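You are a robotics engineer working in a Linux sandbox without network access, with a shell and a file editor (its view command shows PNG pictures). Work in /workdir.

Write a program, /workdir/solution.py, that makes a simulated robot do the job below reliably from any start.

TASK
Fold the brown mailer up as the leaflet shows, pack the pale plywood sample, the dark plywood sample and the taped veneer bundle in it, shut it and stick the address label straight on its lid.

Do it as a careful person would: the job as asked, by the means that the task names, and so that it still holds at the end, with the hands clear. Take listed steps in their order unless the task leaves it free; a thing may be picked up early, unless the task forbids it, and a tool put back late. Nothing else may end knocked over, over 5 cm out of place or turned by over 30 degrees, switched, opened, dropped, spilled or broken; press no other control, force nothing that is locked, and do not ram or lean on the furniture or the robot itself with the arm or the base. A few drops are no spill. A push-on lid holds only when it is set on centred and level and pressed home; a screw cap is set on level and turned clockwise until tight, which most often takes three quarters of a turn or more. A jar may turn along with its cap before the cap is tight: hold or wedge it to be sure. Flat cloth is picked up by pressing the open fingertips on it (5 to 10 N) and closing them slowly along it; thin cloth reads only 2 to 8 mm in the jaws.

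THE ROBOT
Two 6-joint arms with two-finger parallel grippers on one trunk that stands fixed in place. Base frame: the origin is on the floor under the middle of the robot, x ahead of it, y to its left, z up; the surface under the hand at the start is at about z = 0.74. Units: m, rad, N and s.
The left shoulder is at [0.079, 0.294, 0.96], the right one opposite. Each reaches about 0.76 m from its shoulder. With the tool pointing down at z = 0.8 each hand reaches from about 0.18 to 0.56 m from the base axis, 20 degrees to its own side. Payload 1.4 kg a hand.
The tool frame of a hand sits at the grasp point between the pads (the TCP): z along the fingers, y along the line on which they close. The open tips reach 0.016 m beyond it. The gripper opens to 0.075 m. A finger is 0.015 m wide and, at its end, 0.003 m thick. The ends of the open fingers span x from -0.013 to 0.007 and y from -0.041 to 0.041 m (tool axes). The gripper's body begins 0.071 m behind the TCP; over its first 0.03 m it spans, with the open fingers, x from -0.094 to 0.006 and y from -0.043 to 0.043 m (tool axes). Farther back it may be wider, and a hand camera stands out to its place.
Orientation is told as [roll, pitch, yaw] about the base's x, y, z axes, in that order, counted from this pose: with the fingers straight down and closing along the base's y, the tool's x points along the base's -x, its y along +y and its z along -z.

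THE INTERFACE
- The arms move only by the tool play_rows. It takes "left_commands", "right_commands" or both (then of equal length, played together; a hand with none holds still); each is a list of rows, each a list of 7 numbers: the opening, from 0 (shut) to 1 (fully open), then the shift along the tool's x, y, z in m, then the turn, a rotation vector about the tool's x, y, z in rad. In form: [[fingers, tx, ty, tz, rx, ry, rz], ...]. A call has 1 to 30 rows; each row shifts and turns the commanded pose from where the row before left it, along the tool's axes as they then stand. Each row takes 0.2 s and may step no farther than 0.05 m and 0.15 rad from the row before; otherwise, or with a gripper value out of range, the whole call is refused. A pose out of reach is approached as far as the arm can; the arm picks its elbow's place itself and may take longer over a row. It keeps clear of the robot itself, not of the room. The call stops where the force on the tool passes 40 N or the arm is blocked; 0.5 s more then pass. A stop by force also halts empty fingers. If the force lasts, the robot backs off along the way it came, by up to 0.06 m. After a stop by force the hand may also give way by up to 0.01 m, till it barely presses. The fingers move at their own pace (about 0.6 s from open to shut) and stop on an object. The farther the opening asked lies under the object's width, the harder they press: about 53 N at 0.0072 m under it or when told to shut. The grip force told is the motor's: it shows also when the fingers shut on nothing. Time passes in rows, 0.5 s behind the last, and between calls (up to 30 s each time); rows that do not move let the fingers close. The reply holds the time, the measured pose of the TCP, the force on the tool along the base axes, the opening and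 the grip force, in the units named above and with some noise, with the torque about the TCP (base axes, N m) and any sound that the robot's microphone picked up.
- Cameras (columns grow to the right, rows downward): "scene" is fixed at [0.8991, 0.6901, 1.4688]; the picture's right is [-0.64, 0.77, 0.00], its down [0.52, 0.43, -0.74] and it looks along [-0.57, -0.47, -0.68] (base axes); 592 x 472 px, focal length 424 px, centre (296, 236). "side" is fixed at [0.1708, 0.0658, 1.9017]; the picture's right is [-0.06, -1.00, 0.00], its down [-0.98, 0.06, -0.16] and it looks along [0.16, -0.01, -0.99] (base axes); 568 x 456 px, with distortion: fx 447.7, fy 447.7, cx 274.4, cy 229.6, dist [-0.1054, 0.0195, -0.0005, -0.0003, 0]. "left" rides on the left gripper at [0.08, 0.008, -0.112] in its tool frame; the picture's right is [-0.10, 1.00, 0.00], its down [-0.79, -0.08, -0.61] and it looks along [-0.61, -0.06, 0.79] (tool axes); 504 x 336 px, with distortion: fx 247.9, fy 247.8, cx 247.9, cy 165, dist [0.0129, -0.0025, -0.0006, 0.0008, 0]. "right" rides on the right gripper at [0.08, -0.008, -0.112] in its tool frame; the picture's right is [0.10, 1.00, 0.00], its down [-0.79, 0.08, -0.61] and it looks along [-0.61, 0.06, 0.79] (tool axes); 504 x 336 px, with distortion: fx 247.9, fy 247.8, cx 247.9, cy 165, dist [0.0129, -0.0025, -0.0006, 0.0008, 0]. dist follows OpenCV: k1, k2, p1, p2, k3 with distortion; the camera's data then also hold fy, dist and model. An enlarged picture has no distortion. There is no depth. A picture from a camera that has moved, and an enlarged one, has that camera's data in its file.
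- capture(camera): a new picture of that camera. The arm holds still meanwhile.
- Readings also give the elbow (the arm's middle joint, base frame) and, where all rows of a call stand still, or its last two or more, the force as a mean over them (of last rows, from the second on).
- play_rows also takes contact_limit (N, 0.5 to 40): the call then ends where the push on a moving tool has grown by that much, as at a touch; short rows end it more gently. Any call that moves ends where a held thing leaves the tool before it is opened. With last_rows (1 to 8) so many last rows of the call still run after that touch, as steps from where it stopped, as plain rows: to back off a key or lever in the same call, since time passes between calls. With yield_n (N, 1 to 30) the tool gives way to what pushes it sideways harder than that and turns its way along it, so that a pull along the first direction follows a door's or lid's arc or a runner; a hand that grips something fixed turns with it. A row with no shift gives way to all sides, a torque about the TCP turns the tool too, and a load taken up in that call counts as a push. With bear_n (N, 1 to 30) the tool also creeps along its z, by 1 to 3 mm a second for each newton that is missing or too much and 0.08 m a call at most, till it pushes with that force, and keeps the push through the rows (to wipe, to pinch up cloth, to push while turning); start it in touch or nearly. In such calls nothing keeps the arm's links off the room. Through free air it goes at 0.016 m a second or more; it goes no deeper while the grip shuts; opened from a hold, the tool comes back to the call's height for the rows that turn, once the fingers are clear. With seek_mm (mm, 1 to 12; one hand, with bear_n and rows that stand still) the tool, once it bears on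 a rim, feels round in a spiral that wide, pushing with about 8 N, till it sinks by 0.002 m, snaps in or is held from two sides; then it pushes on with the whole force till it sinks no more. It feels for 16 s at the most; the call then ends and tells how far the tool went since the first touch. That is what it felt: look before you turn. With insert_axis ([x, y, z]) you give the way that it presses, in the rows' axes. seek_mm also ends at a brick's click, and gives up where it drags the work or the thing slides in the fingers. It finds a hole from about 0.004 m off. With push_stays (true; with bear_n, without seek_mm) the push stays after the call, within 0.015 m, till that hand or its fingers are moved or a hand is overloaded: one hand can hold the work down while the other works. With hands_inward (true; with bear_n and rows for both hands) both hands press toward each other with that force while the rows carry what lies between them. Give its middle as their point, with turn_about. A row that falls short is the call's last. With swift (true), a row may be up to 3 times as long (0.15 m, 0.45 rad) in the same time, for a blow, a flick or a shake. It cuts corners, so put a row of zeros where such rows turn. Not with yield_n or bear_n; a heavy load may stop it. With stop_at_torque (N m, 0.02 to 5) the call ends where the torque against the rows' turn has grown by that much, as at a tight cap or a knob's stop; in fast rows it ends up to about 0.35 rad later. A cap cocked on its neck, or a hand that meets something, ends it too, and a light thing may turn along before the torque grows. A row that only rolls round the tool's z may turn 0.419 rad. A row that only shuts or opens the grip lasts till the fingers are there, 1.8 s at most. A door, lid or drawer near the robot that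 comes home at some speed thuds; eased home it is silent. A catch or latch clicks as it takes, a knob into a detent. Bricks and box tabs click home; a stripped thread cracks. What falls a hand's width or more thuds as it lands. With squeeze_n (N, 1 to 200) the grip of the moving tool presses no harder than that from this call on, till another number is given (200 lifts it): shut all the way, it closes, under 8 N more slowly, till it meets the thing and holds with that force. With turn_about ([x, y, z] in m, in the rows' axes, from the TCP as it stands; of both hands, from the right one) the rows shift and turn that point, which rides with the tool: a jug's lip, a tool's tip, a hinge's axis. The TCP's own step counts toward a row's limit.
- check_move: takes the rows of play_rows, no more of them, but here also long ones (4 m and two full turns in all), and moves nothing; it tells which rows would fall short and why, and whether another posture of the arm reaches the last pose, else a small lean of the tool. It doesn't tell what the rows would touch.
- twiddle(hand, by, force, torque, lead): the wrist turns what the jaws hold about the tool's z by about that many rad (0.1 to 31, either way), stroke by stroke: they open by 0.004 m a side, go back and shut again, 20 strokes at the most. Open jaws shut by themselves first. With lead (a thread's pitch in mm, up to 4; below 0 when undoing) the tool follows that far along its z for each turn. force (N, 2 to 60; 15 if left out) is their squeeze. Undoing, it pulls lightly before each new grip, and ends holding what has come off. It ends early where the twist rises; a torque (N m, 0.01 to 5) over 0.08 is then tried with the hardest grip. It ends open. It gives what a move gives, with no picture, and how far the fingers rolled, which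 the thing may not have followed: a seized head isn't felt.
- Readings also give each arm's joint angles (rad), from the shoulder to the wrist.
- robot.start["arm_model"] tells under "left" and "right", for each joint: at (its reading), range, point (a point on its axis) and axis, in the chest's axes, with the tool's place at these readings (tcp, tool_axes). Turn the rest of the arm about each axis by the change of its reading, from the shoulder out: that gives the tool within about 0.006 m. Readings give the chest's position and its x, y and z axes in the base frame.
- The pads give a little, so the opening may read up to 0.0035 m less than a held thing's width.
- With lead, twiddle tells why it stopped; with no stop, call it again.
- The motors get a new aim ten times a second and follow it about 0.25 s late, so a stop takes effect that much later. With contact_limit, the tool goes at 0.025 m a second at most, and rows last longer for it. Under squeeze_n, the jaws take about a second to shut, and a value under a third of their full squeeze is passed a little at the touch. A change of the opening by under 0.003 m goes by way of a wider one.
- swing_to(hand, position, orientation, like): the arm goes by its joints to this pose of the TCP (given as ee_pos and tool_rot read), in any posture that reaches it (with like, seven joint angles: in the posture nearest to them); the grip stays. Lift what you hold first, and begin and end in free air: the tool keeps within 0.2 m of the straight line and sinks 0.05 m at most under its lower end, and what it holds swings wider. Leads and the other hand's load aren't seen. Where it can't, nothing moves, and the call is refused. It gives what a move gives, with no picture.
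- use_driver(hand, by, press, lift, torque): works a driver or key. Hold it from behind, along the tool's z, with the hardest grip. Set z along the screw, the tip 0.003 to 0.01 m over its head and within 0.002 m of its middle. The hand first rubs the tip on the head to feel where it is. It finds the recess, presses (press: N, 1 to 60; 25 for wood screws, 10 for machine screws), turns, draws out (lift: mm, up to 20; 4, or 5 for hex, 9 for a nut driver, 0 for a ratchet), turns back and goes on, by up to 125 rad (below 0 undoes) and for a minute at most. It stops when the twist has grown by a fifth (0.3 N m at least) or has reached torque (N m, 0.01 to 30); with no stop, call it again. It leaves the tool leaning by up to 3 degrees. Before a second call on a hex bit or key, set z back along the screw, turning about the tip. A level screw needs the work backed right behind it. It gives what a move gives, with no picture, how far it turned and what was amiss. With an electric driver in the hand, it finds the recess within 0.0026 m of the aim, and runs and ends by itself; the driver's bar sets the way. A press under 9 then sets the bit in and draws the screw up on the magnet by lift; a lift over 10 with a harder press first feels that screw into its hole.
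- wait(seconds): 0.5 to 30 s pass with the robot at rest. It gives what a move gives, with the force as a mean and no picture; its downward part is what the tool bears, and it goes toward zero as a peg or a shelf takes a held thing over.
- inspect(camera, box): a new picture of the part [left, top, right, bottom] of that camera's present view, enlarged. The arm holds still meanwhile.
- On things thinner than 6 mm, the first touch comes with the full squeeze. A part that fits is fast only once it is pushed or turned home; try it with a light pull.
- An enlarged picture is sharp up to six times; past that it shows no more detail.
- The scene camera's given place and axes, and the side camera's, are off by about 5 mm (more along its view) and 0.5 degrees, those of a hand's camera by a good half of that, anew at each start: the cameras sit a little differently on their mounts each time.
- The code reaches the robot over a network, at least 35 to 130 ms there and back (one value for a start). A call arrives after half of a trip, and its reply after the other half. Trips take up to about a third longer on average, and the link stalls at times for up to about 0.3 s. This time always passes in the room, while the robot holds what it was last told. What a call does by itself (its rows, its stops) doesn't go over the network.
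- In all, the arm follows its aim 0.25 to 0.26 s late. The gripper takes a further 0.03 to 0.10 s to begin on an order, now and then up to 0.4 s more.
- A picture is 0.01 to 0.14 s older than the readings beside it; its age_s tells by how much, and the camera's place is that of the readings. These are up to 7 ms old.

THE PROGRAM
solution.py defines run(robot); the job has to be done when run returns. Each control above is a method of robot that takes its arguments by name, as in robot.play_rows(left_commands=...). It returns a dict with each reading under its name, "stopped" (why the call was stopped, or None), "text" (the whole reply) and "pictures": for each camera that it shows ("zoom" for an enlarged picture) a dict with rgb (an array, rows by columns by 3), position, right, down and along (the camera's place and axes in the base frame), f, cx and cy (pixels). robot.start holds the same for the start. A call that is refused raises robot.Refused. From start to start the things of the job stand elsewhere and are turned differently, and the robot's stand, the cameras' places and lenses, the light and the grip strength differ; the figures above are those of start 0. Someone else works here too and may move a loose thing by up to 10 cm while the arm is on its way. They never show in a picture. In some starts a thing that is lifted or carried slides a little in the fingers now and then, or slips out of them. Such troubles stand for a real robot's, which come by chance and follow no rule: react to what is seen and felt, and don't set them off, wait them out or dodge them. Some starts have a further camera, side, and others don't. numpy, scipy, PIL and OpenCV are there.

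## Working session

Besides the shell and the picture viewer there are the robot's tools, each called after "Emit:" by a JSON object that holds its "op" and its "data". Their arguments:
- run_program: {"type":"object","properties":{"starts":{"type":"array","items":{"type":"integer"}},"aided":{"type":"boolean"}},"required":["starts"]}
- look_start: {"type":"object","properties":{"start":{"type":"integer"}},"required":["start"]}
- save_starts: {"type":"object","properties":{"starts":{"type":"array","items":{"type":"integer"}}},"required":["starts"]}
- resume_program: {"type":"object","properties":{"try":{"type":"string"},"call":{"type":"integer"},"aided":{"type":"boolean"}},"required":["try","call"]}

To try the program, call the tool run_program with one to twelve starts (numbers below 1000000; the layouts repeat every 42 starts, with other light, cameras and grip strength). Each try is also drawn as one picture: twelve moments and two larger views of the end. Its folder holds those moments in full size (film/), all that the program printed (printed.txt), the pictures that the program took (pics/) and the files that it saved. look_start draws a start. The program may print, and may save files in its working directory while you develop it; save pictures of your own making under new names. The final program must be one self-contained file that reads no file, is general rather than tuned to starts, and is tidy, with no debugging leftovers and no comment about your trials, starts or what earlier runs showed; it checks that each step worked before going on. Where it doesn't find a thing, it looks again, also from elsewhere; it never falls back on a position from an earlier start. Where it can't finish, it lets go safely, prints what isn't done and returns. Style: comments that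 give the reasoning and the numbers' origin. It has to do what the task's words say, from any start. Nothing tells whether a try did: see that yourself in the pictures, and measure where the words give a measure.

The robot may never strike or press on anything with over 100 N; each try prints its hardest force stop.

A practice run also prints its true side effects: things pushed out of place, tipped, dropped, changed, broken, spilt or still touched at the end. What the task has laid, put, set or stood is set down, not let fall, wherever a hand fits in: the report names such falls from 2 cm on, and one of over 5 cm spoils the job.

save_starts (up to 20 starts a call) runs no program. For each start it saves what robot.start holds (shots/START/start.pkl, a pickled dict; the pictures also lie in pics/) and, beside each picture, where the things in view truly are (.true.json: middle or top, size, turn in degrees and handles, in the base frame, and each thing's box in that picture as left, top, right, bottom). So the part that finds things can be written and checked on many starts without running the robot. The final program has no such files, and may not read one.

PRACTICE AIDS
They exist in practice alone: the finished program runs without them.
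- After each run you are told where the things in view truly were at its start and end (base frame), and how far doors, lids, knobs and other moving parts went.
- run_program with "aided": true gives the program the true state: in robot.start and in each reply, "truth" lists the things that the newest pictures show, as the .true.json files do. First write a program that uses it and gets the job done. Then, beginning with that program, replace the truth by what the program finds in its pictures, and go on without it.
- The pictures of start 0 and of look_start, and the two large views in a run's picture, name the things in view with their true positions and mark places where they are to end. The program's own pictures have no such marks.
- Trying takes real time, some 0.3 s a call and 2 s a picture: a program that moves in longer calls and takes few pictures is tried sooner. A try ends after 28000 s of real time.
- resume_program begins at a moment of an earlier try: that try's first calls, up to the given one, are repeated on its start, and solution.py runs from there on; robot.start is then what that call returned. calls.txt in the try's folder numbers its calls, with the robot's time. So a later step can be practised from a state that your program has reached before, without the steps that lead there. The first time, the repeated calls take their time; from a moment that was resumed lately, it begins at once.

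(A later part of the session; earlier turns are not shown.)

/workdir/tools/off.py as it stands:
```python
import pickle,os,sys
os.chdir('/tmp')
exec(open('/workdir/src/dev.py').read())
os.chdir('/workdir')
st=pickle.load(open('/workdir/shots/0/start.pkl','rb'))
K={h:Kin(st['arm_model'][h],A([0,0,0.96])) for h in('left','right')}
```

```bash
cd /workdir; cat src/plan.py src/x8.py
```

```text
# ---- room for the hands ----
def half_planes(poly):
    hull=cv2.convexHull(A(poly,np.float32))[:,0]; d=np.roll(hull,-1,0)-hull; n=d[:,::-1]*[1,-1]/norm(d,axis=1)[:,None]
    return n.astype(np.float32),(n*hull).sum(1).astype(np.float32)
SIDES={n:half_planes(p[3]) for n,p in PANELS.items()}
# a finger as balls: x, z, radius (half its thickness there)
FINGER=A([(x,z,r) for z,r,xs in((6,2,(5,-9)),(-4,2.7,(4,-7,-16)),(-14,3.7,(3,-10,-22)),(-27,6.3,(1,-14,-28)),(-41,9.5,(-2,-20,-36)),(-55,11.5,(-5,-28,-52,-76))) for x in xs])
BODY=A([(x,y,-76,14) for x in(-80,-56,-32,-8) for y in(-31,0,31)]+[(-44,0,z,32) for z in(-108,-140,-172)]+[(82,0,-114,22),(50,0,-121,12),(20,0,-125,12)],float)
FOREARM=np.linspace(0,1,6)[:,None]
RADIUS=np.r_[FINGER[:,2],FINGER[:,2],BODY[:,3],[38]*len(FOREARM)].astype(np.float32)
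BEHIND=TIP[2]-np.r_[FINGER[:,1],FINGER[:,1],BODY[:,2],[-250]*len(FOREARM)]
WANT=np.clip(.11*BEHIND,1,20).astype(np.float32)
BULK=BEHIND>50
def balls(h,q,opening):
    p,R,O,_=fk(h,q); f=np.vstack([np.c_[FINGER[:,0],s*(opening/2+FINGER[:,2]),FINGER[:,1]] for s in(1,-1)]+[BODY[:,:3]])
    return np.concatenate([p[...,None,:]+f@np.swapaxes(R,-1,-2),O[...,2:3,:]+FOREARM*(O[...,3:4,:]-O[...,2:3,:])],-2).astype(np.float32)
class Block:
    def __init__(s,centre,yaw,half): s.c=A(centre,np.float32); s.R=rot(Z,yaw).astype(np.float32); s.half=A(half,np.float32)
    def away(s,P): return norm(np.maximum(np.abs((P-s.c)@s.R)-s.half,0),axis=-1)
ROBOT=[Block([0,0,885],0,[165,420,55])]
def room(b,B,ang,touch=(),detail=False,metric=False):
    """the least clearance of each set of balls B, as a share of what is wanted; the finger ends may touch the panels in touch"""
    gaps={'table':B[...,2]-TABLE,'robot':np.where(BEHIND<200,ROBOT[0].away(B),999),**{n:k.away(B) for n,k in b.blocks.items()}}; P=B.reshape(-1,3).T
    for n,(R,t) in fold(ang).items():
        side,reach=SIDES[n]; W=b.M@R@np.c_[np.r_[side.T,[0*reach]],Z]; d=W.T.astype(np.float32)@P-((b.c+b.M@t)@W+[*reach,1.5]).astype(np.float32)[:,None]
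        gaps[n]=(np.sqrt(np.maximum(d[:-1].max(0),0)**2+d[-1]**2)-1.5).reshape(B.shape[:-1])
    for n in touch: gaps[n][...,BEHIND<touch[n]]=999
    if metric: return np.minimum.reduce(list(gaps.values())).min(-1)
    if detail: return {n:(round(float(((g-RADIUS)/WANT).min()),1),int(BEHIND[((g-RADIUS)/WANT).argmin()])) for n,g in gaps.items() if ((g-RADIUS)/WANT).min()<1}
    return ((np.minimum.reduce(list(gaps.values()))-RADIUS)/WANT).min(-1)
def apart(B,C):
    """the gap between each arm B[k] and the other arm C"""
    if not B.size: return np.zeros(B.shape[:-2])
    B=B[...,BULK,:]; C=C[BULK]; d=(B*B).sum(-1)[...,None]+(C*C).sum(-1)-2*B@C.T
    return (np.sqrt(np.maximum(d,0))-RADIUS[BULK,None]-RADIUS[BULK]).min((-1,-2))
def cramp(share): return np.where(share<.3,np.inf,4*np.maximum(1.3-share,0)**2)
def crowd(gap): return np.where(gap<25,np.inf,(np.maximum(70-gap,0)/25)**2)
def rate(b,h,p,R,opening,ang,touch=(),pt=TIP):
    """joint angles, balls and cost of poses with the tool point pt at p; the cost is infinite where the arm can't be"""
    R=b.M@R; q,m=ik(h,b.c+p@b.M.T-R@pt-b.arm[h].cal[25:28],R); qr=q-b.arm[h].cal[:6]; m=deg(np.minimum(np.minimum(qr-LIM[:,0],LIM[:,1]-qr).min(-1),m+.05))
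    ok=m>4; B=np.zeros((len(q),len(RADIUS),3),np.float32); cost=np.full(len(q),np.inf)
    if ok.any(): B[ok]=balls(h,q[ok],opening)+b.arm[h].cal[25:28].astype(np.float32); cost[ok]=cramp(room(b,B[ok],ang,touch))+(np.maximum(18-m[ok],0)/10)**2
    return q,B,cost
POSES=A([aim(t,az,r) for t in range(0,85,12) for az in np.arange(0,360,360/max(1,round(30*np.sin(rad(t))))) for r in range(0,360,15)])
class Stage:
    """a place of the finger tips, the creases' angles at that moment, and how much of the fingers may touch which panels"""
    def __init__(s,p,ang,touch=(),opening=0,like=None): s.p=A(p,float); s.ang=ang; s.touch=touch; s.opening=opening; s.like=like
    def place(s,R): return s.p+0*R[:,0],s.like(R) if s.like else np.zeros(len(R))
END=A([(x,y*r,z,r) for x,z,r in [(5,13.5,1.4),(-2,13.5,1.4),*FINGER[:14]] for y in(1,-1)],np.float32)
class Contact(Stage):
    """the shut fingers lie against the outer face of panel n at its point x, y, or gap short of it, with their tip or else their flank"""
    def __init__(s,n,x,y,ang,gap=0,also=(),most=13):
        s.R,t=fold(ang)[n]; s.at=A([x,y,0]); s.n=s.R[:,2]; s.gap=gap; s.most=most
        Stage.__init__(s,s.R@s.at+t,ang,{k:60 for k in(n,*also)})
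    def off(s,R):
        L=(s.at+(END[:,:3]-TIP)@np.swapaxes(s.R.T@R,1,2)).astype(np.float32).reshape(-1,3); r=np.tile(END[:,3],len(R))
        over=np.any([(SIDES[k][0]@L[:,:2].T-SIDES[k][1][:,None]).max(0)<r for k in s.touch],0)
        return np.where(over,L[:,2]+r,0).reshape(len(R),-1).max(1,initial=0)
    def place(s,R): off=s.off(R); return s.p-(off+s.gap)[:,None]*s.n,np.where(off<s.most,(np.maximum(off-4,0)/(.3*s.most))**2,np.inf)
class Posed(Stage):
    """a stage of a few fixed ways of doing a step; goals has one goal for each way"""
    def __init__(s,goals,ang,touch=(),like=0): s.goals=goals; s.p=goals[0].p; s.ang=ang; s.touch=touch; s.opening=goals[0].g; s.like=like
def choices(b,h,stages):
    """for each stage the goals that this hand can take, their balls and cost, and the cost of coming from each goal of the stage before"""
    out=[]; before=None
    for s in stages:
        if isinstance(s,Posed): R=A([g.R for g in s.goals]); p=A([g.p+g.R@(TIP-g.pt) for g in s.goals]); like=s.like+np.zeros(len(R))
        else: R=POSES[ik(h,b.c+b.M@s.p-b.M@POSES@TIP,b.M@POSES)[1]>0]; p,like=s.place(R) if len(R) else(R[:,0],A([]))
        k=np.flatnonzero(like<np.inf); q,B,c=rate(b,h,p[k],R[k],s.opening,s.ang,s.touch); c+=like[k]; keep=np.argsort(c)[:min(400,(c<np.inf).sum())]
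        if not len(keep): log('   no pose',NAME[h],len(out)); return None
        k,q=k[keep],q[keep]; goals=[s.goals[i] if isinstance(s,Posed) else G(p[i],R[i],s.opening) for i in k]; step=None
        if before:
            turn=deg(np.arccos(np.clip((before[1].reshape(-1,9)@R[k].reshape(-1,9).T-1)/2,-1,1)))
            step=np.where(before[0][:,None]==k,0,np.inf) if isinstance(s,Posed) else np.where(turn<33,turn/30+(turn/25)**2,np.inf)
            step[np.abs(before[2][:,None]-q[:,5])>1.2]=np.inf
        out.append((goals,B[keep],c[keep],step)); before=k,R[k],q[:,5]
    return out
def chain(options,other=None,held=99):
    """the cheapest way through the stages (Viterbi): its cost and the goal at each"""
    total=None; back=[]
    for i,(_,B,c,step) in enumerate(options):
        if step is not None: t=total[:,None]+step; back.append(t.argmin(0)); c=c+t.min(0)
        if other is not None and i<held: ok=c<np.inf; c=c.copy(); c[ok]+=crowd(apart(B[ok],other))
        total=c
    way=[total.argmin()]
    for j in back[::-1]: way.append(j[way[-1]])
    return total.min(),[o[0][i] for o,i in zip(options,way[::-1])]
SPOTS=A([(x,y,4.5) for x in(-66,-44,-22,0,22,44,66) for y in(-44,-22,0,22,44)])
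LEANS={o:A([aim(t,az,r) for t in tilts for az in range(0,360,15 if o else 30) for r in rolls if t or not r]) for o,tilts,rolls in((56,(0,14,28,40),(0,180)),(0,(12,24,36,48),range(0,360,45)))}
def holders(b,h,stages,near,most=40):
    """ways for a hand to press on the base through these stages, the better and unlike ones first"""
    found=[]; angs=list({str(s.ang):s.ang for s in stages}.values()); angs.sort(key=lambda a:-sum(a.values())); tips=A([b.c+b.M@s.p for s in stages],np.float32)
    for o,R in LEANS.items():
        p=np.repeat(SPOTS,len(R),0); R=np.tile(R,(len(SPOTS),1,1)); q,B,c=rate(b,h,p,R,o,angs[0],{'base':20}); worst=np.zeros(len(c))
        c+=near(p)+(1+R[:,2,2])*8+(56-o)/28; ok=np.flatnonzero(c<np.inf)
        c[ok]+=(np.maximum(110-(norm(B[ok][:,BULK,None]-tips,axis=-1).min(-1)-RADIUS[BULK]).min(-1),0)/25)**2; ok=ok[np.argsort(c[ok])[:500]]
        for ang in angs: worst[ok]=np.maximum(worst[ok],cramp(room(b,B[ok],ang,{'base':20})))
        found+=[(c[i]+2*worst[i],G(p[i],R[i],o),B[i]) for i in ok if worst[i]<np.inf]
    out=[]
    for f in sorted(found,key=lambda f:f[0]):
        if all(np.abs(f[2]-e[2])[BEHIND<200].max()>45 for e in out): out.append(f)
        if len(out)==most: break
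    return out
def team(b,stages,near,best=(np.inf,),held=99):
    """which hand works and in what poses, and how the other holds the base down"""
    for h in NAME:
        options=choices(b,h,stages)
        if not options: continue
        alone=chain(options)[0]
        if alone>=best[0]: continue
        for c,g,B in holders(b,-h,stages[:held],near):
            if c+alone>=best[0]: break
            total,Rs=chain(options,B,held)
            if c+total<best[0]: best=c+total,h,g,stages,Rs
    return best
def travel(b,h,g,opening=None,load=0):
    """takes a hand to a goal in free air: straight by the joints if that is clear, else by way of one or two other postures"""
    a=b.arm[h]; R=b.M@g.R if isinstance(g,G) else None; o=a.g if opening is None else opening; rng=np.random.default_rng(0)
    q1=g if R is None else a.solve(b.c+b.M@g.p-R@g.pt,R,ik(h,b.c+b.M@g.p-R@g.pt,R)[0])[0]; other=b.balls(-h)
    def free(Q):
        B=balls(h,Q+a.cal[:6],max(o,a.g))+a.cal[25:28].astype(np.float32); share=np.minimum(room(b,B,b.ang),apart(B,other)/45)
        if load:
            p,R,_,_=fk(h,Q+a.cal[:6]); L=(p+R@TIP+a.cal[25:28]).astype(np.float32)[...,None,:]+0*B; share=np.minimum(share,(room(b,L,b.ang,metric=True)-load)/10)
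        return share
    ends=free(A([a.q,q1])); u=np.linspace(0,1,17)[1:-1,None,None]
    def clear(q0,q1,s0,s1):
        far=np.abs(q1-q0).max(-1); need=np.minimum(np.minimum(s0-.1+4*u[...,0]*far,s1-.1+4*(1-u[...,0])*far),1.6)
        return (free(q0+u*(q1-q0))>=need).all(0)
    way=[q1] if clear(a.q[None],q1[None],*ends)[0] else None
    if way is None:
        V=np.clip(a.q+rng.random((500,1))*(q1-a.q)+rng.normal(0,1,(500,6))*rng.uniform(.1,.7,(500,1))-[0,.2,.2,0,0,0],LIM[:,0]+.1,LIM[:,1]-.1)
        V=V[free(V)>1.6][:160]; first=clear(a.q,V,ends[0],2); last=clear(V,q1,2,ends[1]); d=lambda p,q:norm(p-q,axis=-1)
        pairs=sorted((d(a.q,V[i])+d(V[i],V[j])+d(V[j],q1)+.3*(i!=j),i,j) for i in np.flatnonzero(first) for j in np.flatnonzero(last))
        for _,i,j in pairs[:150]:
            if i==j or clear(V[i][None],V[j][None],2,2)[0]: way=[V[i],V[j],q1]; break
        else: raise Short(f'no way {NAME[h]} {ends} {first.sum()} {last.sum()}')
    b.joints({h:way},o)
def lift(b,n,spots,want,**k):
    for i in range(7):
        b.box()
        if b.ang[n]>want: return
        try: pinch(b,n,spots(b),low=(-2.4,-3.3,-1.6)[i%3],**k)
        except Short as e:
            log('retry',e)
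            if not isinstance(e,Stopped): raise
            for h in NAME:
                if b.at(h)[2]<30: g=b.goal(h); b.go({h:g.by(0,0,60,g=75)},squeeze_n=200)
def look(b):
    for c in('side','scene'):
        if c in b.cams or c=='scene': b.zoom(c,(0,0,60),520)
    b.box(); log('ANG',{k:round(v) for k,v in b.ang.items() if abs(v)>2})
def clear_away(b):
    for n,places in(('pale',[((420,440,0),0)]),('dark',[((540,540,30),0)]),('taped',[((280,-540,0),0)])):
        x,y,_=b.things[n]
        if abs(y)<300: transfer(b,n,places); park(b); b.zoom('scene',(0,0,0),1500); b.box()
def sides(b):
    for n,y in(('r',50),('l',-50)):
        carry(b,425,y,-90) if b.ang['fw']>40 else 0; park(b); look(b)
        roll(b,n); park(b); look(b)
def edges(b):
    for n in'rl': lift(b,n+'iw',lambda b:side_spots(b,n),13,most=48); park(b)
def law(b):
    lift(b,'fw',front_spots,11); park(b)
    def fwd(goal,dwell,**k): b.box(); push(b,front_pushes(b,goal),near_hinge,dwell=dwell,**k); top=b.shown['fw']; b.zoom('scene',(0,-90,30),300); log('LAW',goal,dwell,b.ang['fw'])
    for dwell in((8,30,150) if VAR==0 else(100,)): fwd(140,dwell,more=4*(VAR>0))
    park(b); b.box(); hold(b,RIGHT,G([30,30,4.5],aim(10,180),56)); R=aim(10,0,0); r0=b.ang['fw']; P=lambda a:G(on(bent(b.ang,fw=a),'fw',-40,-112,4.5),aim(0,60,0))
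    travel(b,LEFT,P(r0+20).by(0,0,50),0); b.go({LEFT:P(r0+20)})
    for d in(6,14,24,34):
        b.go({LEFT:P(r0-d)},v=5); lo=b.ang['fw']; b.go({LEFT:P(r0+14)},v=5); log('LAW back',lo,b.ang['fw'])
    b.go({LEFT:P(r0+20).by(0,0,50)}); unhold(b,RIGHT); park(b); pause(b,30); log('LAW wait',b.ang['fw'])
    for goal in(r0-4,r0+4,r0+14,r0+30): fwd(goal,0,step=7)
def run(robot):
    b=Rig(robot)
    try:
        survey(b)
        if VAR in(0,5): return law(b)
        clear_away(b); drag(b,425,20,b.yaw,gain=1.4); park(b)
        for _ in range(3):
            b.box()
            if b.ang['bw']<22: raise_by_ear(b,'bw'); park(b); look(b)
        push(b,back_pushes(b,140),near_hinge,dwell=120,more=4*(VAR%2)); park(b); look(b)
        lift(b,'fw',front_spots,11); park(b); b.box()
        push(b,front_pushes(b,140),near_hinge,dwell=90,more=4*(VAR%2)); park(b); look(b)
        carry(b,430,0,-90); park(b); look(b); edges(b)
        for n in('rbe','rfe','lbe','lfe'): b.box(); push(b,ear_pushes(b,n,145),near_hinge,22,3,dwell=15); park(b); look(b)
        sides(b)
    except Short as e: log('FAIL',e); look(b)
```

```bash
cd /workdir; cat src/ops.py
```

```text
STIFF={'fw':.45,'bw':.5,'l':.45,'tf':.43,'fe':.145,'be':.145,'ow':.3,'wt':.3,'iw':.3,'lw':.27}
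def stiffness(n): return STIFF.get(n) or STIFF[n[1:]]
def moment(n,th,rest): return 1000*stiffness(n)*rad(max(0,min(th-rest,.36*th+10)))
def sprung(th): return max(0,.55*(th-10))
def bent(ang,**k): return dict(ang,**k)
class Hinge:
    """the crease of panel n, abreast of its point x, y"""
    def __init__(s,ang,n,x,y):
        parent,at,out,_=PANELS[n]; R,t=fold(ang)[parent]; s.r=(A([x,y])-at)@out; s.name=n; s.x,s.y=x,y
        s.c=R@[*(A([x,y])-s.r*A(out)),1.5]+t; s.e=R@[*out,0]; s.n=R[:,2]
    def out(s,th): return s.e*np.cos(rad(th))+s.n*np.sin(rad(th))
    def at(s,th,r,off): return s.c+r*s.out(th)-(off+1.5)*s.out(th+90)
    def polar(s,p,off):
        a,b=(p-s.c)@s.e,(p-s.c)@s.n; r=np.hypot(a,b); return (deg(np.arctan2(b,a)+np.arcsin(min(1,(off+1.5)/r)))+90)%360-90,r
def between(x,xs,Rs):
    u=np.interp(x,xs,range(len(xs))); i=min(int(u),len(xs)-2); return Rs[i]@expm((u-i)*logm(Rs[i].T@Rs[i+1]))
def hold(b,h,g,N=16):
    travel(b,h,g.but(p=g.p-45*g.R[:,2]),g.g); b.go({h:g.by(0,0,10)}); b.go({h:g.by(0,0,0)},v=6); b.go({h:g.but(F=-N*Z)},tag='hold')
def unhold(b,h,far=45): g=b.goal(h).but(F=0*Z); b.go({h:[g,g.but(p=g.p-far*g.R[:,2])]})
def park(b,*hands):
    for h in hands or NAME:
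        travel(b,h,AWAY)
        if b.arm[h].astray: b.anchor(h)
def sweep(b,h,p,Rs,offs,rest,step,most):
    """carries the finger round the crease. The arm is soft, so it leans on with most of the crease's force, and adds what its lag shows to be missing"""
    H=p.H; aimed=None; th=p.ths[0]; extra=0; along=lambda a,v:np.interp(a,p.ths,v)
    for i in range(24):
        th,r=H.polar(b.at(h),along(th+step/2,offs))
        if th>p.ths[-1]-2: break
        if aimed is not None:
            lag=aimed-th
            if extra>=most and lag>.8*asked: break
            extra=np.clip(extra+.02*most*(lag-1)*r/50,-.3*most,most)
        aimed=min(th+step,p.ths[-1]+2); asked=aimed-th; mid=(th+2*aimed)/3; want=along(aimed,p.radii)
        F=(.75*moment(H.name,aimed,rest)/want+extra)*(H.out(mid+90)-H.out(mid)*np.tan(rad(12*np.clip((r-want)/5+1,0,1.6))))
        b.go({h:G(H.at(aimed,r+np.clip(want-r,-5,3),along(aimed,offs))+along(aimed,p.shifts)*p.axis,between(aimed,p.ths,Rs),0,F)},v=8,tag=f'{H.name}{th:.0f}r{r:.0f}x{extra:.0f}')
    return th
class Push:
    """a fold by one finger tip: the way in, the sweep from first to goal with the tip at the panel's points spot(angle), and the way back out"""
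    def __init__(s,b,n,spot,first,goal,enter,leave,also=(),along=lambda th:{}):
        s.H=Hinge(b.ang,n,*spot(first)); s.k=len(enter); s.ths=np.linspace(first,goal,int((goal-first)/24)+2); s.axis=np.cross(s.H.e,s.H.n)
        hinges=[Hinge(b.ang,n,*spot(th)) for th in s.ths]; s.radii=[e.r for e in hinges]; s.shifts=[(e.c-s.H.c)@s.axis for e in hinges]
        s.after=bent(b.ang,**{n:max(sprung(goal)+8,b.ang[n]) if goal>b.ang[n]+25 else b.ang[n]}); back=np.linspace(goal,s.after[n],4)[1:]
        at=lambda th,gap,where:Contact(n,*where,bent(b.ang,**{n:th},**along(th)),gap,also,most=np.interp(th,[60,110],[30,13]) if also else 13)
        s.stages=enter+[at(th,0,spot(th)) for th in s.ths]+[at(th,gap,spot(goal)) for th,gap in zip(back,(1,2,10))]+leave(s.after)
def plan_push(b,pushes,near):
    best=(np.inf,)
    for p in pushes: best=team(b,p.stages,lambda P:near(P,p),best)
    if len(best)==1: return None
    return *best,[p for p in pushes if p.stages is best[3]][0]
def pause(b,seconds):
    while seconds>0: b.last={**b.last,**b.r.wait(seconds=min(30,seconds))}; seconds-=30
    b.truth()
def push(b,pushes,near,step=11,most=7,dwell=0,more=0):
    plan=plan_push(b,pushes,near)
    if not plan: raise Short('no plan')
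    cost,h,g,stages,goals,p=plan; n=p.H.name; rest=b.ang[n]; j=p.k+len(p.ths); log('plan',n,round(cost,1),NAME[h],p.H.x,'hold',g.p,g.R[:,2].round(1),g.g)
    travel(b,h,goals[0],0); hold(b,-h,g)
    for s,e in zip(stages[1:p.k+1],goals[1:]):
        if e.p[2]<9 and not isinstance(s,Contact): b.exact(h,e,1.5,v=15,tag='in')
        else: b.go({h:e.but(F=.6*s.n*moment(n,s.ang[n],rest)/norm(e.p-p.H.c)) if isinstance(s,Contact) else e},v=10 if isinstance(s,Contact) else 20,tag='in')
    sweep(b,h,p,[e.R for e in goals[p.k:j]],[s.off(e.R[None])[0] for s,e in zip(stages[p.k:j],goals[p.k:])],rest,step,most)
    if more:
        e=b.goal(h).but(p=b.at(h)); N=norm(e.F); b.go({h:e.but(F=-(N+2)*Z+.2*e.F*[1,1,0])},tag='down'); unhold(b,-h,110); park(b,-h); b.show('alone')
        for k in range(2,more+1,2): b.go({h:e.but(p=b.at(h),F=-(N+2+k)*Z)},tag='more')
    b.zoom('scene',p.H.c,400); pause(b,dwell); b.show('top'); F=b.goal(h).F
    b.go({h:[e.but(F=u*norm(F)*s.n) for e,s,u in zip(goals[j:j+3],stages[j:],(.35,.12,0))]},v=9,tag='out'); b.go({h:goals[j+3:]},v=25)
    if not more: unhold(b,-h)
def front_pushes(b,goal=140):
    r=b.ang['fw']; a=bent(b.ang,fw=max(r,14)); out=[]
    for x in(45,-45):
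        enter=[Stage([x,-142,60],b.ang),Stage([x,-138,8],b.ang),Stage([x,-119,6.5+max(0,r-20)*.6],a,{'fw':12})] if r<40 else [Stage([x,-135,80],b.ang),Contact('fw',x,-108,b.ang,14)]
        out.append(Push(b,'fw',lambda th:(x,np.interp(th,[32,70,100,140],[-114,-108,-108,-114])),max(r+8,32) if r<40 else r,goal,enter,lambda e:[Stage([x,-105,100],e)]))
    return out
def back_pushes(b,goal=140,x=80,give=.5):
    r=b.ang['bw']; out=[]
    for s,n in((1,'r'),(-1,'l')):
        lid=('l',n+'lw',n+'be'); P=lambda ang,x,y,z:on(ang,'bw',s*x,y,z); soft={k:60 for k in('bw',*lid)}; a=bent(b.ang,bw=max(r,44))
        enter=[Stage(P(b.ang,200,160,30),b.ang),Stage(P(b.ang,165,150,-14),b.ang),Stage(P(b.ang,125,140,-22),b.ang,soft),Stage(P(a,98,126,-24),a,soft)]
        out.append(Push(b,'bw',lambda th:(s*x,116),max(r,58),goal,enter,lambda e:[Stage(P(e,130,136,-22),e,soft),Stage(P(e,190,140,-20),e)],lid,lambda th:{'l':min(b.ang['l'],-give*max(0,th-110))}))
    return out
def ear_pushes(b,n,goal=150):
    """the finger slides down the ear as it folds it, which draws the wall in; a level finger would push the wall back out"""
    s=1 if n[0]=='r' else -1; k=1 if n[1]=='b' else -1; r=b.ang[n]; out=[]
    for y in(94,104):
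        H=Hinge(b.ang,n,s*150,k*y); clear=lambda e:Stage(H.at(e[n],H.r+12,28)+45*Z,e)
        out.append(Push(b,n,lambda th:(s*150,k*np.interp(th,[70,goal],[y,76])),r,goal,[clear(b.ang),Contact(n,s*150,k*y,b.ang,16)],lambda e:[clear(e)]))
    return out
def near_hinge(P,p):
    d=P-p.H.c; return (np.abs(d@np.cross(p.H.e,p.H.n))/50)**2+norm(d[:,:2],axis=1)/40
def pinch_goals(c,out,cam,reach,beta,least,rest,lead):
    ax=np.cross(out,Z); R0=frame(-Z*np.cos(rad(beta))-cam*np.sin(rad(beta)),cam); t0=max(least,rest-lead); span=reach*np.cos(rad(rest-max(t0,0)))+4.5; low=2.7+5*np.sin(rad(abs(beta)))
    def pose(t,o,F=0): return G(c-4.5*out+low*Z,rot(ax,t)@R0,o,-F*Z,TIP-Y*np.sign(R0[:,1]@out)*(o/2+1.2))
    return pose,t0,span,rot(ax,rest)@Z
def plan_pinch(b,n,spots,lean=26,lead=20,low=-2.4):
    rest=b.ang[n]; best=(np.inf,); tilts=np.arange(0,61,6)
    for c,out,reach,touch in spots:
        for h in NAME:
            for cam in(np.cross(out,Z),np.cross(Z,out)):
                for beta in(lean-6,lean,lean+6):
                    pose,t0,span,up=pinch_goals(A(c,float),out,cam,reach,beta,low,rest,lead); worst=0
                    for t in [t0,*tilts[tilts>t0]]:
                        g=pose(t,span); cost=rate(b,h,g.p[None],g.R[None],span,bent(b.ang,**{n:max(t,rest)}),touch,g.pt)[2][0]; worst=max(worst,cost)
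                        if worst==np.inf: break
                        total=worst+(60-t)/5+((beta-lean)/6)**2
                        if t>=max(24,rest+12) and total<best[0]: best=total,h,pose,t0,span,up,out,t,beta
    return best
def pinch(b,n,spots,squeeze=12,press=16,pull=3,most=60,**k):
    """lifts panel n: one finger stands just inside the crease, the other grips the free edge, and the hand tilts about the first"""
    best=plan_pinch(b,n,spots,**k)
    if len(best)==1: raise Short('no pinch')
    total,h,pose,t0,span,up,out,top,beta=best; top=min(top,most); log('pinch',n,round(total,1),NAME[h],'top',top,'beta',beta,pose(0,0).p,pose(0,0).R[:,0]); a=b.arm[h]; rest=b.ang[n]
    o=min(75,span+8); g=pose(t0,o).by(*-2*out); travel(b,h,g.by(*(35+rest*.5)*up),o); F=-press*Z-pull*out
    b.go({h:g.by(*(12+rest*.6)*up)}); b.exact(h,g.by(0,0,4),v=5); b.go({h:g.but(F=-7*Z)},rows=2)
    b.go({h:pose(t0,span-2,7)},rows=2,squeeze_n=squeeze,tag='shut')
    b.go({h:pose(t0,span-2,press)}); b.go({h:pose(t0,span-10).but(F=F)}); o=a.opening
    for t in np.linspace(t0,top,int((top-t0)/11)+2)[1:]:
        b.go({h:pose(t,o).but(g=span-14,F=F)},w=.035,tag='tilt')
        if a.opening<span-12.5: break
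    back=max(t0,.64*(t-16)-8); b.go({h:pose(back,o,press).but(g=span-14)},w=.09); g=pose(back,min(75,o+5))
    b.go({h:[g.but(F=-3*Z),g.but(p=g.p-50*g.R[:,2])]},v=20,tag='off',squeeze_n=200)
def ear_pose(way,t,o,y,F=0):
    s,k,cam,beta=way; out=k*Y; R0=frame(-Z*np.cos(rad(beta))-cam*X*np.sin(rad(beta)),cam*X)
    return G([s*126,k*y,2.7+5*np.sin(rad(beta))],rot(k*X,t)@R0,o,-F*Z,TIP-Y*np.sign(R0[:,1]@out)*(o/2+1.2))
def ear_stages(b,n,top):
    k=1 if n=='bw' else -1; rest=b.ang[n]; t0=max(-2.4,rest-20); ways=[(s,k,cam,beta) for s in(1,-1) for cam in(1,-1) for beta in(20,26,32,38)]; like=A([((w[3]-28)/12)**2 for w in ways])
    touch={e+p:45 for e in'rl' for p in(n[0]+'e','ow','lw')}; stages=[Posed([ear_pose(w,t0,70,58).by(0,0,45+rest*.6) for w in ways],b.ang,touch,like)]
    return ways,stages+[Posed([ear_pose(w,t,o,y) for w in ways],bent(b.ang,**{n:max(rest,t+rest-max(t0,0))}),touch) for t,o,y in[(t0,70,58)]+[(t,55,63) for t in np.linspace(t0,top,5)[1:]]]
def plan_ear(b,n):
    best=(np.inf,)
    for top in(60,50,40):
        ways,stages=ear_stages(b,n,top); k=ways[0][1]; plan=team(b,stages,lambda P:norm((P-[0,k*30,0])[:,:2],axis=1)/60)
        if plan[0]+(60-top)/4<best[0]: best=plan[0]+(60-top)/4,plan[1],plan[2],ways[stages[0].goals.index(plan[4][0])],top
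        if best[0]<(70-top)/4+2: break
    return best
def raise_by_ear(b,n,dwell=20):
    plan=plan_ear(b,n)
    if len(plan)==1: raise Short('no ear')
    cost,h,g,way,top=plan; log('ear',n,round(cost,1),NAME[h],way,top,'hold',g.p,g.R[:,2].round(1),g.g); a=b.arm[h]; P=lambda *e:ear_pose(way,*e); rest=b.ang[n]
    travel(b,h,P(0,70,58).by(0,0,45+rest*.6),70); hold(b,-h,g)
    for i in range(10):
        t=(-2.4,-3.4,-1.4)[i%3] if rest<5 else rest-4; up=rot(way[1]*X,rest)@Z
        b.go({h:P(t,69,58).by(*12*up)}); b.exact(h,P(t,69,57).by(0,0,4),v=5); b.go({h:P(t,69,57,6)},rows=2)
        b.go({h:P(t,60,58,8)},rows=2,squeeze_n=10); b.go({h:P(t,62,58,8).but(g=52)},tag='shut'); t+=7
        b.go({h:P(t,a.opening,121-a.opening,8).but(g=50)},w=.035,tag='tilt'); b.go({h:P(t,55,64.6,5).but(g=43)},rows=3,hold=1,squeeze_n=35,tag='clamp')
        for goal in np.linspace(t,top,5)[1:]:
            if a.opening<49: break
            b.go({h:P(goal,55,64.6-goal/20,5).but(g=43).by(0,0,goal/40)},w=.05,tag='tilt'); t=goal
        held=a.opening>49
        if held: pause(b,dwell); t=.55*t-3; b.go({h:P(t,55,63,2).but(g=43).by(0,0,1.5)},w=.07,tag='back')
        e=P(t,62,63).by(0,0,1.5); b.go({h:e},squeeze_n=200,tag='open'); b.go({h:e.but(p=e.p-20*e.R[:,2])},v=8,tag='off'); log('EAR',i,held,b.ang[n])
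        if held: break
    b.go({h:e.but(p=e.p-55*e.R[:,2])}); unhold(b,-h)
def back_spots(b): x=116+min(b.ang['bw'],30)/4; return [([s*x,61.5,0],Y,60.6,{n+k:45 for k in('be','ow','lw')}) for s,n in((1,'r'),(-1,'l'))]
def front_spots(b): return [([x,-61.5,0],-Y,64,{'fw':45,'base':20}) for x in(50,-50)]
def moved(b,pose): c=copy.copy(b); c.set(*pose); return c
def drag(b,x,y,yaw,N=11,v=12,gain=1.2):
    """one hand presses the base with open fingers and slides the mailer to a new pose"""
    P0=A([*b.c[:2],b.yaw]); P1=P0+gain*(A([x,y,yaw])-P0); n=int(max(norm((P1-P0)[:2])/25,abs(yaw-b.yaw)/6))+1; P=np.linspace(P0,P1,n+1); best=(np.inf,)
    R=np.tile(LEANS[56],(3,1,1)); p=np.repeat([[0,0,4.5],[40,0,4.5],[-40,0,4.5]],len(LEANS[56]),0)
    for h in NAME:
        qs,_,costs=zip(*[rate(moved(b,pose),h,p,R,72,b.ang,{'base':20}) for pose in np.linspace(P0,P1,5)])
        c=np.max(costs,0)+(1+R[:,2,2])*10+np.abs(p[:,0])/40+np.where(np.ptp(qs,axis=0)[:,5]>3,np.inf,0); i=c.argmin()
        if c[i]<best[0]: best=c[i],h,G(p[i],R[i],72)
    if len(best)==1: raise Short('no drag')
    m,h,g=best; log('drag',m,h,g.p,g.R[:,2]); hold(b,h,g,N); M=A([rot(Z,a) for a in P[:,2]])
    W=(np.c_[P[:,:2],np.full(n+1,TABLE)]+M@g.p-b.c)@b.M; d=np.gradient(W,axis=0); d/=np.maximum(norm(d,axis=1),8)[:,None]
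    path=[G(w,b.M.T@m@g.R,g.g,-N*Z+.33*N*u) for w,m,u in zip(W,M,d)]; b.go({h:path+[path[-1].but(F=-N*Z)]},v=v,w=v/200,tag='drag'); unhold(b,h); b.box()
def side_spots(b,n): s=1 if n=='r' else -1; return [([s*173.1,0,0],s*X,62.7,{n+k:45 for k in('ow','wt','iw')})]
def roll_stages(b,n):
    """the side flap is raised and rolled in by the inner finger, 45 mm from the inner wall's crease; the outer finger comes to back the outer wall"""
    s=1 if n=='r' else -1; ways=[(beta,cam,y) for beta in(0,10,20,30,40) for cam in(-1,1) for y in(0,-12,12)]; like=A([(beta/30)**2+abs(y)/24 for beta,_,y in ways])
    touch={n+k:70 for k in('ow','wt','iw','fe','be')}; rest=b.ang[n+'wt']+b.ang[n+'iw']; stages=[]
    def add(x,z,t,o,ang,F=(0,0)):
        goals=[]
        for beta,cam,y in ways:
            R=rot(Y,s*t)@rot(X,beta)@frame(-Z,cam*Y); goals.append(G([s*x,y,z],R,o,[s*F[0],0,F[1]],TIP-Y*np.sign(s*R[0,1])*o/2))
        stages.append(Posed(goals,ang,touch,like/10))
    x,_,z=on(b.ang,n+'iw',s*235.8,0,0)*[s,1,1]; z=max(6.5,z-16); add(x+28,z+45,50,0,b.ang); add(x+18,z+2,55,0,b.ang); add(x-9,z,55,0,b.ang)
    for ow,wt,iw,r,t,o,f in((15,4,30,50,55,0,1.5),(35,8,36,48,55,36,2),(60,8,38,46,56,64,2.5),(80,9,42,45,56,64,3),(88,10,46,45,54,0,3),(90,13,62,45,40,0,4),(90,14,90,45,22,0,5),(90,45,90,45,8,0,5),(90,70,90,45,0,0,3)):
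        if ow<b.ang[n+'ow']: continue
        ang=bent(b.ang,**{n+'ow':ow,n+'wt':wt,n+'iw':iw},**({'fw':90,'bw':90} if iw>80 else {})); R,t0=fold(ang)[n+'iw']; p=R@[s*(173.1+r),0,-1.5]+t0
        F=f*R[:,2]*[s,1,1] if ow<85 else f*A([np.interp(wt+iw,[56,75],[-.5,0]),0,-.9]); add(s*p[0],p[2],t,(106-s*p[0])/np.cos(rad(t)) if ow>85 else o,ang,F[::2])
    done=bent(ang,**{n+'wt':90,n+'iw':90}); add(91,24,0,18,done,(0,-2)); add(88,85,0,24,done)
    return stages
def roll(b,n):
    stages=roll_stages(b,n); s=1 if n=='r' else -1; plan=team(b,stages,lambda P:norm((P-[-10*s,0,0])[:,:2]*[1,2],axis=1)/40+np.where(s*P[:,0]>15,np.inf,0))
    if len(plan)==1: raise Short('no plan')
    cost,h,g,_,goals=plan; log('plan roll',n,round(cost,1),NAME[h],goals[-1].p,goals[-1].R[:,2],goals[-1].R[:,0],'hold',g.p,g.R[:,2].round(1),g.g)
    travel(b,h,goals[0],0); hold(b,-h,g); b.go({h:goals[1]},v=15); b.go({h:goals[2]},v=6,tag='under',squeeze_n=25); dF=0*Z
    for i,e in enumerate(goals[3:-1]):
        for k in range(1+2*(e.p[2]<70 and e.g>0)):
            b.go({h:e.but(F=e.F+dF)},v=8,w=.07,tag=f'roll{i}'); need=b.need(h); dF=dF+.6*need; dF*=min(1,8/norm(dF))
            if norm(need)<1.2: break
        if e.p[2]<70 and e.g>0: b.r.capture(camera=NAME[-h])
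    b.grip(h,0,hold=3); b.show('shut'); b.r.capture(camera=NAME[-h]); b.go({h:e.but(F=0*Z)}); b.go({h:goals[-1]},v=20,squeeze_n=200,tag='up'); unhold(b,-h); b.show('done')
def carry(b,x,y,yaw):
    """one hand takes the front wall from above and slides the mailer to a new pose"""
    P=np.linspace([*b.c[:2],b.yaw],[x,y,yaw],int(max(norm(b.c[:2]-[x,y])/25,abs(yaw-b.yaw)/6))+2); Rw,t=fold(b.ang)['fw']; up=-Rw[:,1]; touch={'fw':60}
    goals=[G(Rw@[u,-103,1.5]+t,rot(Rw[:,2],beta)@frame(-up,cam*X),26) for u in(30,-30) for beta in range(-40,41,10) for cam in(1,-1)]; best=(np.inf,)
    for h in NAME:
        p=A([g.p for g in goals]); R=A([g.R for g in goals]); c=rate(b,h,p+45*up,R,26,b.ang,touch)[2]+np.abs(R[:,:,2]@X)
        c=c+np.max([rate(moved(b,pose),h,p,R,26,b.ang,touch)[2] for pose in P[np.linspace(0,len(P)-1,5).astype(int)]],0)
        if c.min()<best[0]: best=c.min(),h,goals[c.argmin()]
    if len(best)==1: raise Short('no carry')
    c,h,g=best; log('carry',c,h,g.p,g.R[:,2]); travel(b,h,g.by(*50*up),g.g); b.go({h:g},v=12); b.grip(h,0,hold=3,squeeze_n=30); b.show('held')
    path=[G((moved(b,pose).c+rot(Z,pose[2])@g.p-b.c)@b.M,b.M.T@rot(Z,pose[2])@g.R) for pose in P]; b.go({h:path},v=15,w=.07,tag='carry')
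    b.grip(h,g.g,squeeze_n=200); e=path[-1].but(g=g.g); b.go({h:e.by(*50*(e.R@g.R.T@up))},v=20,tag='up'); b.box()
def cheapest(b,h,ways,like,touch):
    """ways[k][i] is the goal of way k at moment i; gives the cost of each way"""
    cost=A(like,float)
    for goals,t in zip(zip(*ways),touch): cost=cost+rate(b,h,A([g.p+g.R@(TIP-g.pt) for g in goals]),A([g.R for g in goals]),goals[0].g,b.ang,t)[2]
    return cost
def transfer(b,n,places,z=0):
    """takes sample n across its width and sets it down at the best of these places (pose and cost), z above the table"""
    grips=[(G([u,0,4+5*abs(np.sin(rad(beta)))],rot(Y,beta)@frame(-Z,cam*X),72),(beta/30)**2+abs(u)/15) for beta in range(-45,46,9) for cam in(1,-1) for u in(0,-14,14)]
    ways=[]; like=[]
    for g,c in grips:
        for pose,k in places:
            for turn in(0,180):
                take=b.into(g,b.things[n]); put=b.into(g,(*pose[:2],pose[2]+turn)).by(0,0,z,g=56)
                ways.append([take,take.by(0,0,50),take.by(0,0,95),put.by(0,0,95-z),put.by(0,0,35),put]); like.append(c+k)
    cost,h,way=min(((c.min(),h,ways[c.argmin()]) for h in NAME for c in[cheapest(b,h,ways,like,[{n:40,'table':15}]*3+[{n:40,'table':15,'base':15}]*3)]),key=lambda e:e[0])
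    if cost==np.inf: raise Short('no transfer')
    take,above,high,over,_,put=way; log('transfer',n,round(cost,1),NAME[h],take.p,take.R[:,2],put.p); travel(b,h,above,72); b.go({h:take},v=15,tag='at')
    b.grip(h,40,hold=3,squeeze_n=30); b.show('held'); b.go({h:high.but(g=40)},v=25); del b.blocks[n]; travel(b,h,over,load=58)
    b.go({h:put.by(0,0,25,g=40)},v=25); b.go({h:put.but(g=40,F=-2*Z)},v=6,tag='down'); b.grip(h,58,squeeze_n=200); b.go({h:over.but(g=58)},v=25,tag='up')
def label_grips():
    return [(G([0,-32,0],rot(Z,az)@aim(tilt,90,roll),36),((tilt-65)/15)**2+(az/25)**2) for tilt in(45,55,65,75,85) for az in(0,-20,20,-40,40) for roll in(90,-90)]
def take_label(b,place,z):
    ways=[]; like=[]
    for g,c in label_grips():
        take=b.into(g,b.things['label']).by(0,0,75); put=b.into(g,place).by(0,0,z+3,g=0); back=-take.R[:,2]*[1,1,0]
        ways.append([take.by(*35*back),take,take.by(*30*back+50*Z,g=0),put.by(0,0,50),put]); like.append(c)
    c=cheapest(b,RIGHT,ways,like,[{'feeder':20}]*3+[{'base':20,'l':20}]*2); log('label',c.min(),ways[c.argmin()][1].R[:,2])
    if c.min()==np.inf: raise Short('no label')
    return ways[c.argmin()]
```

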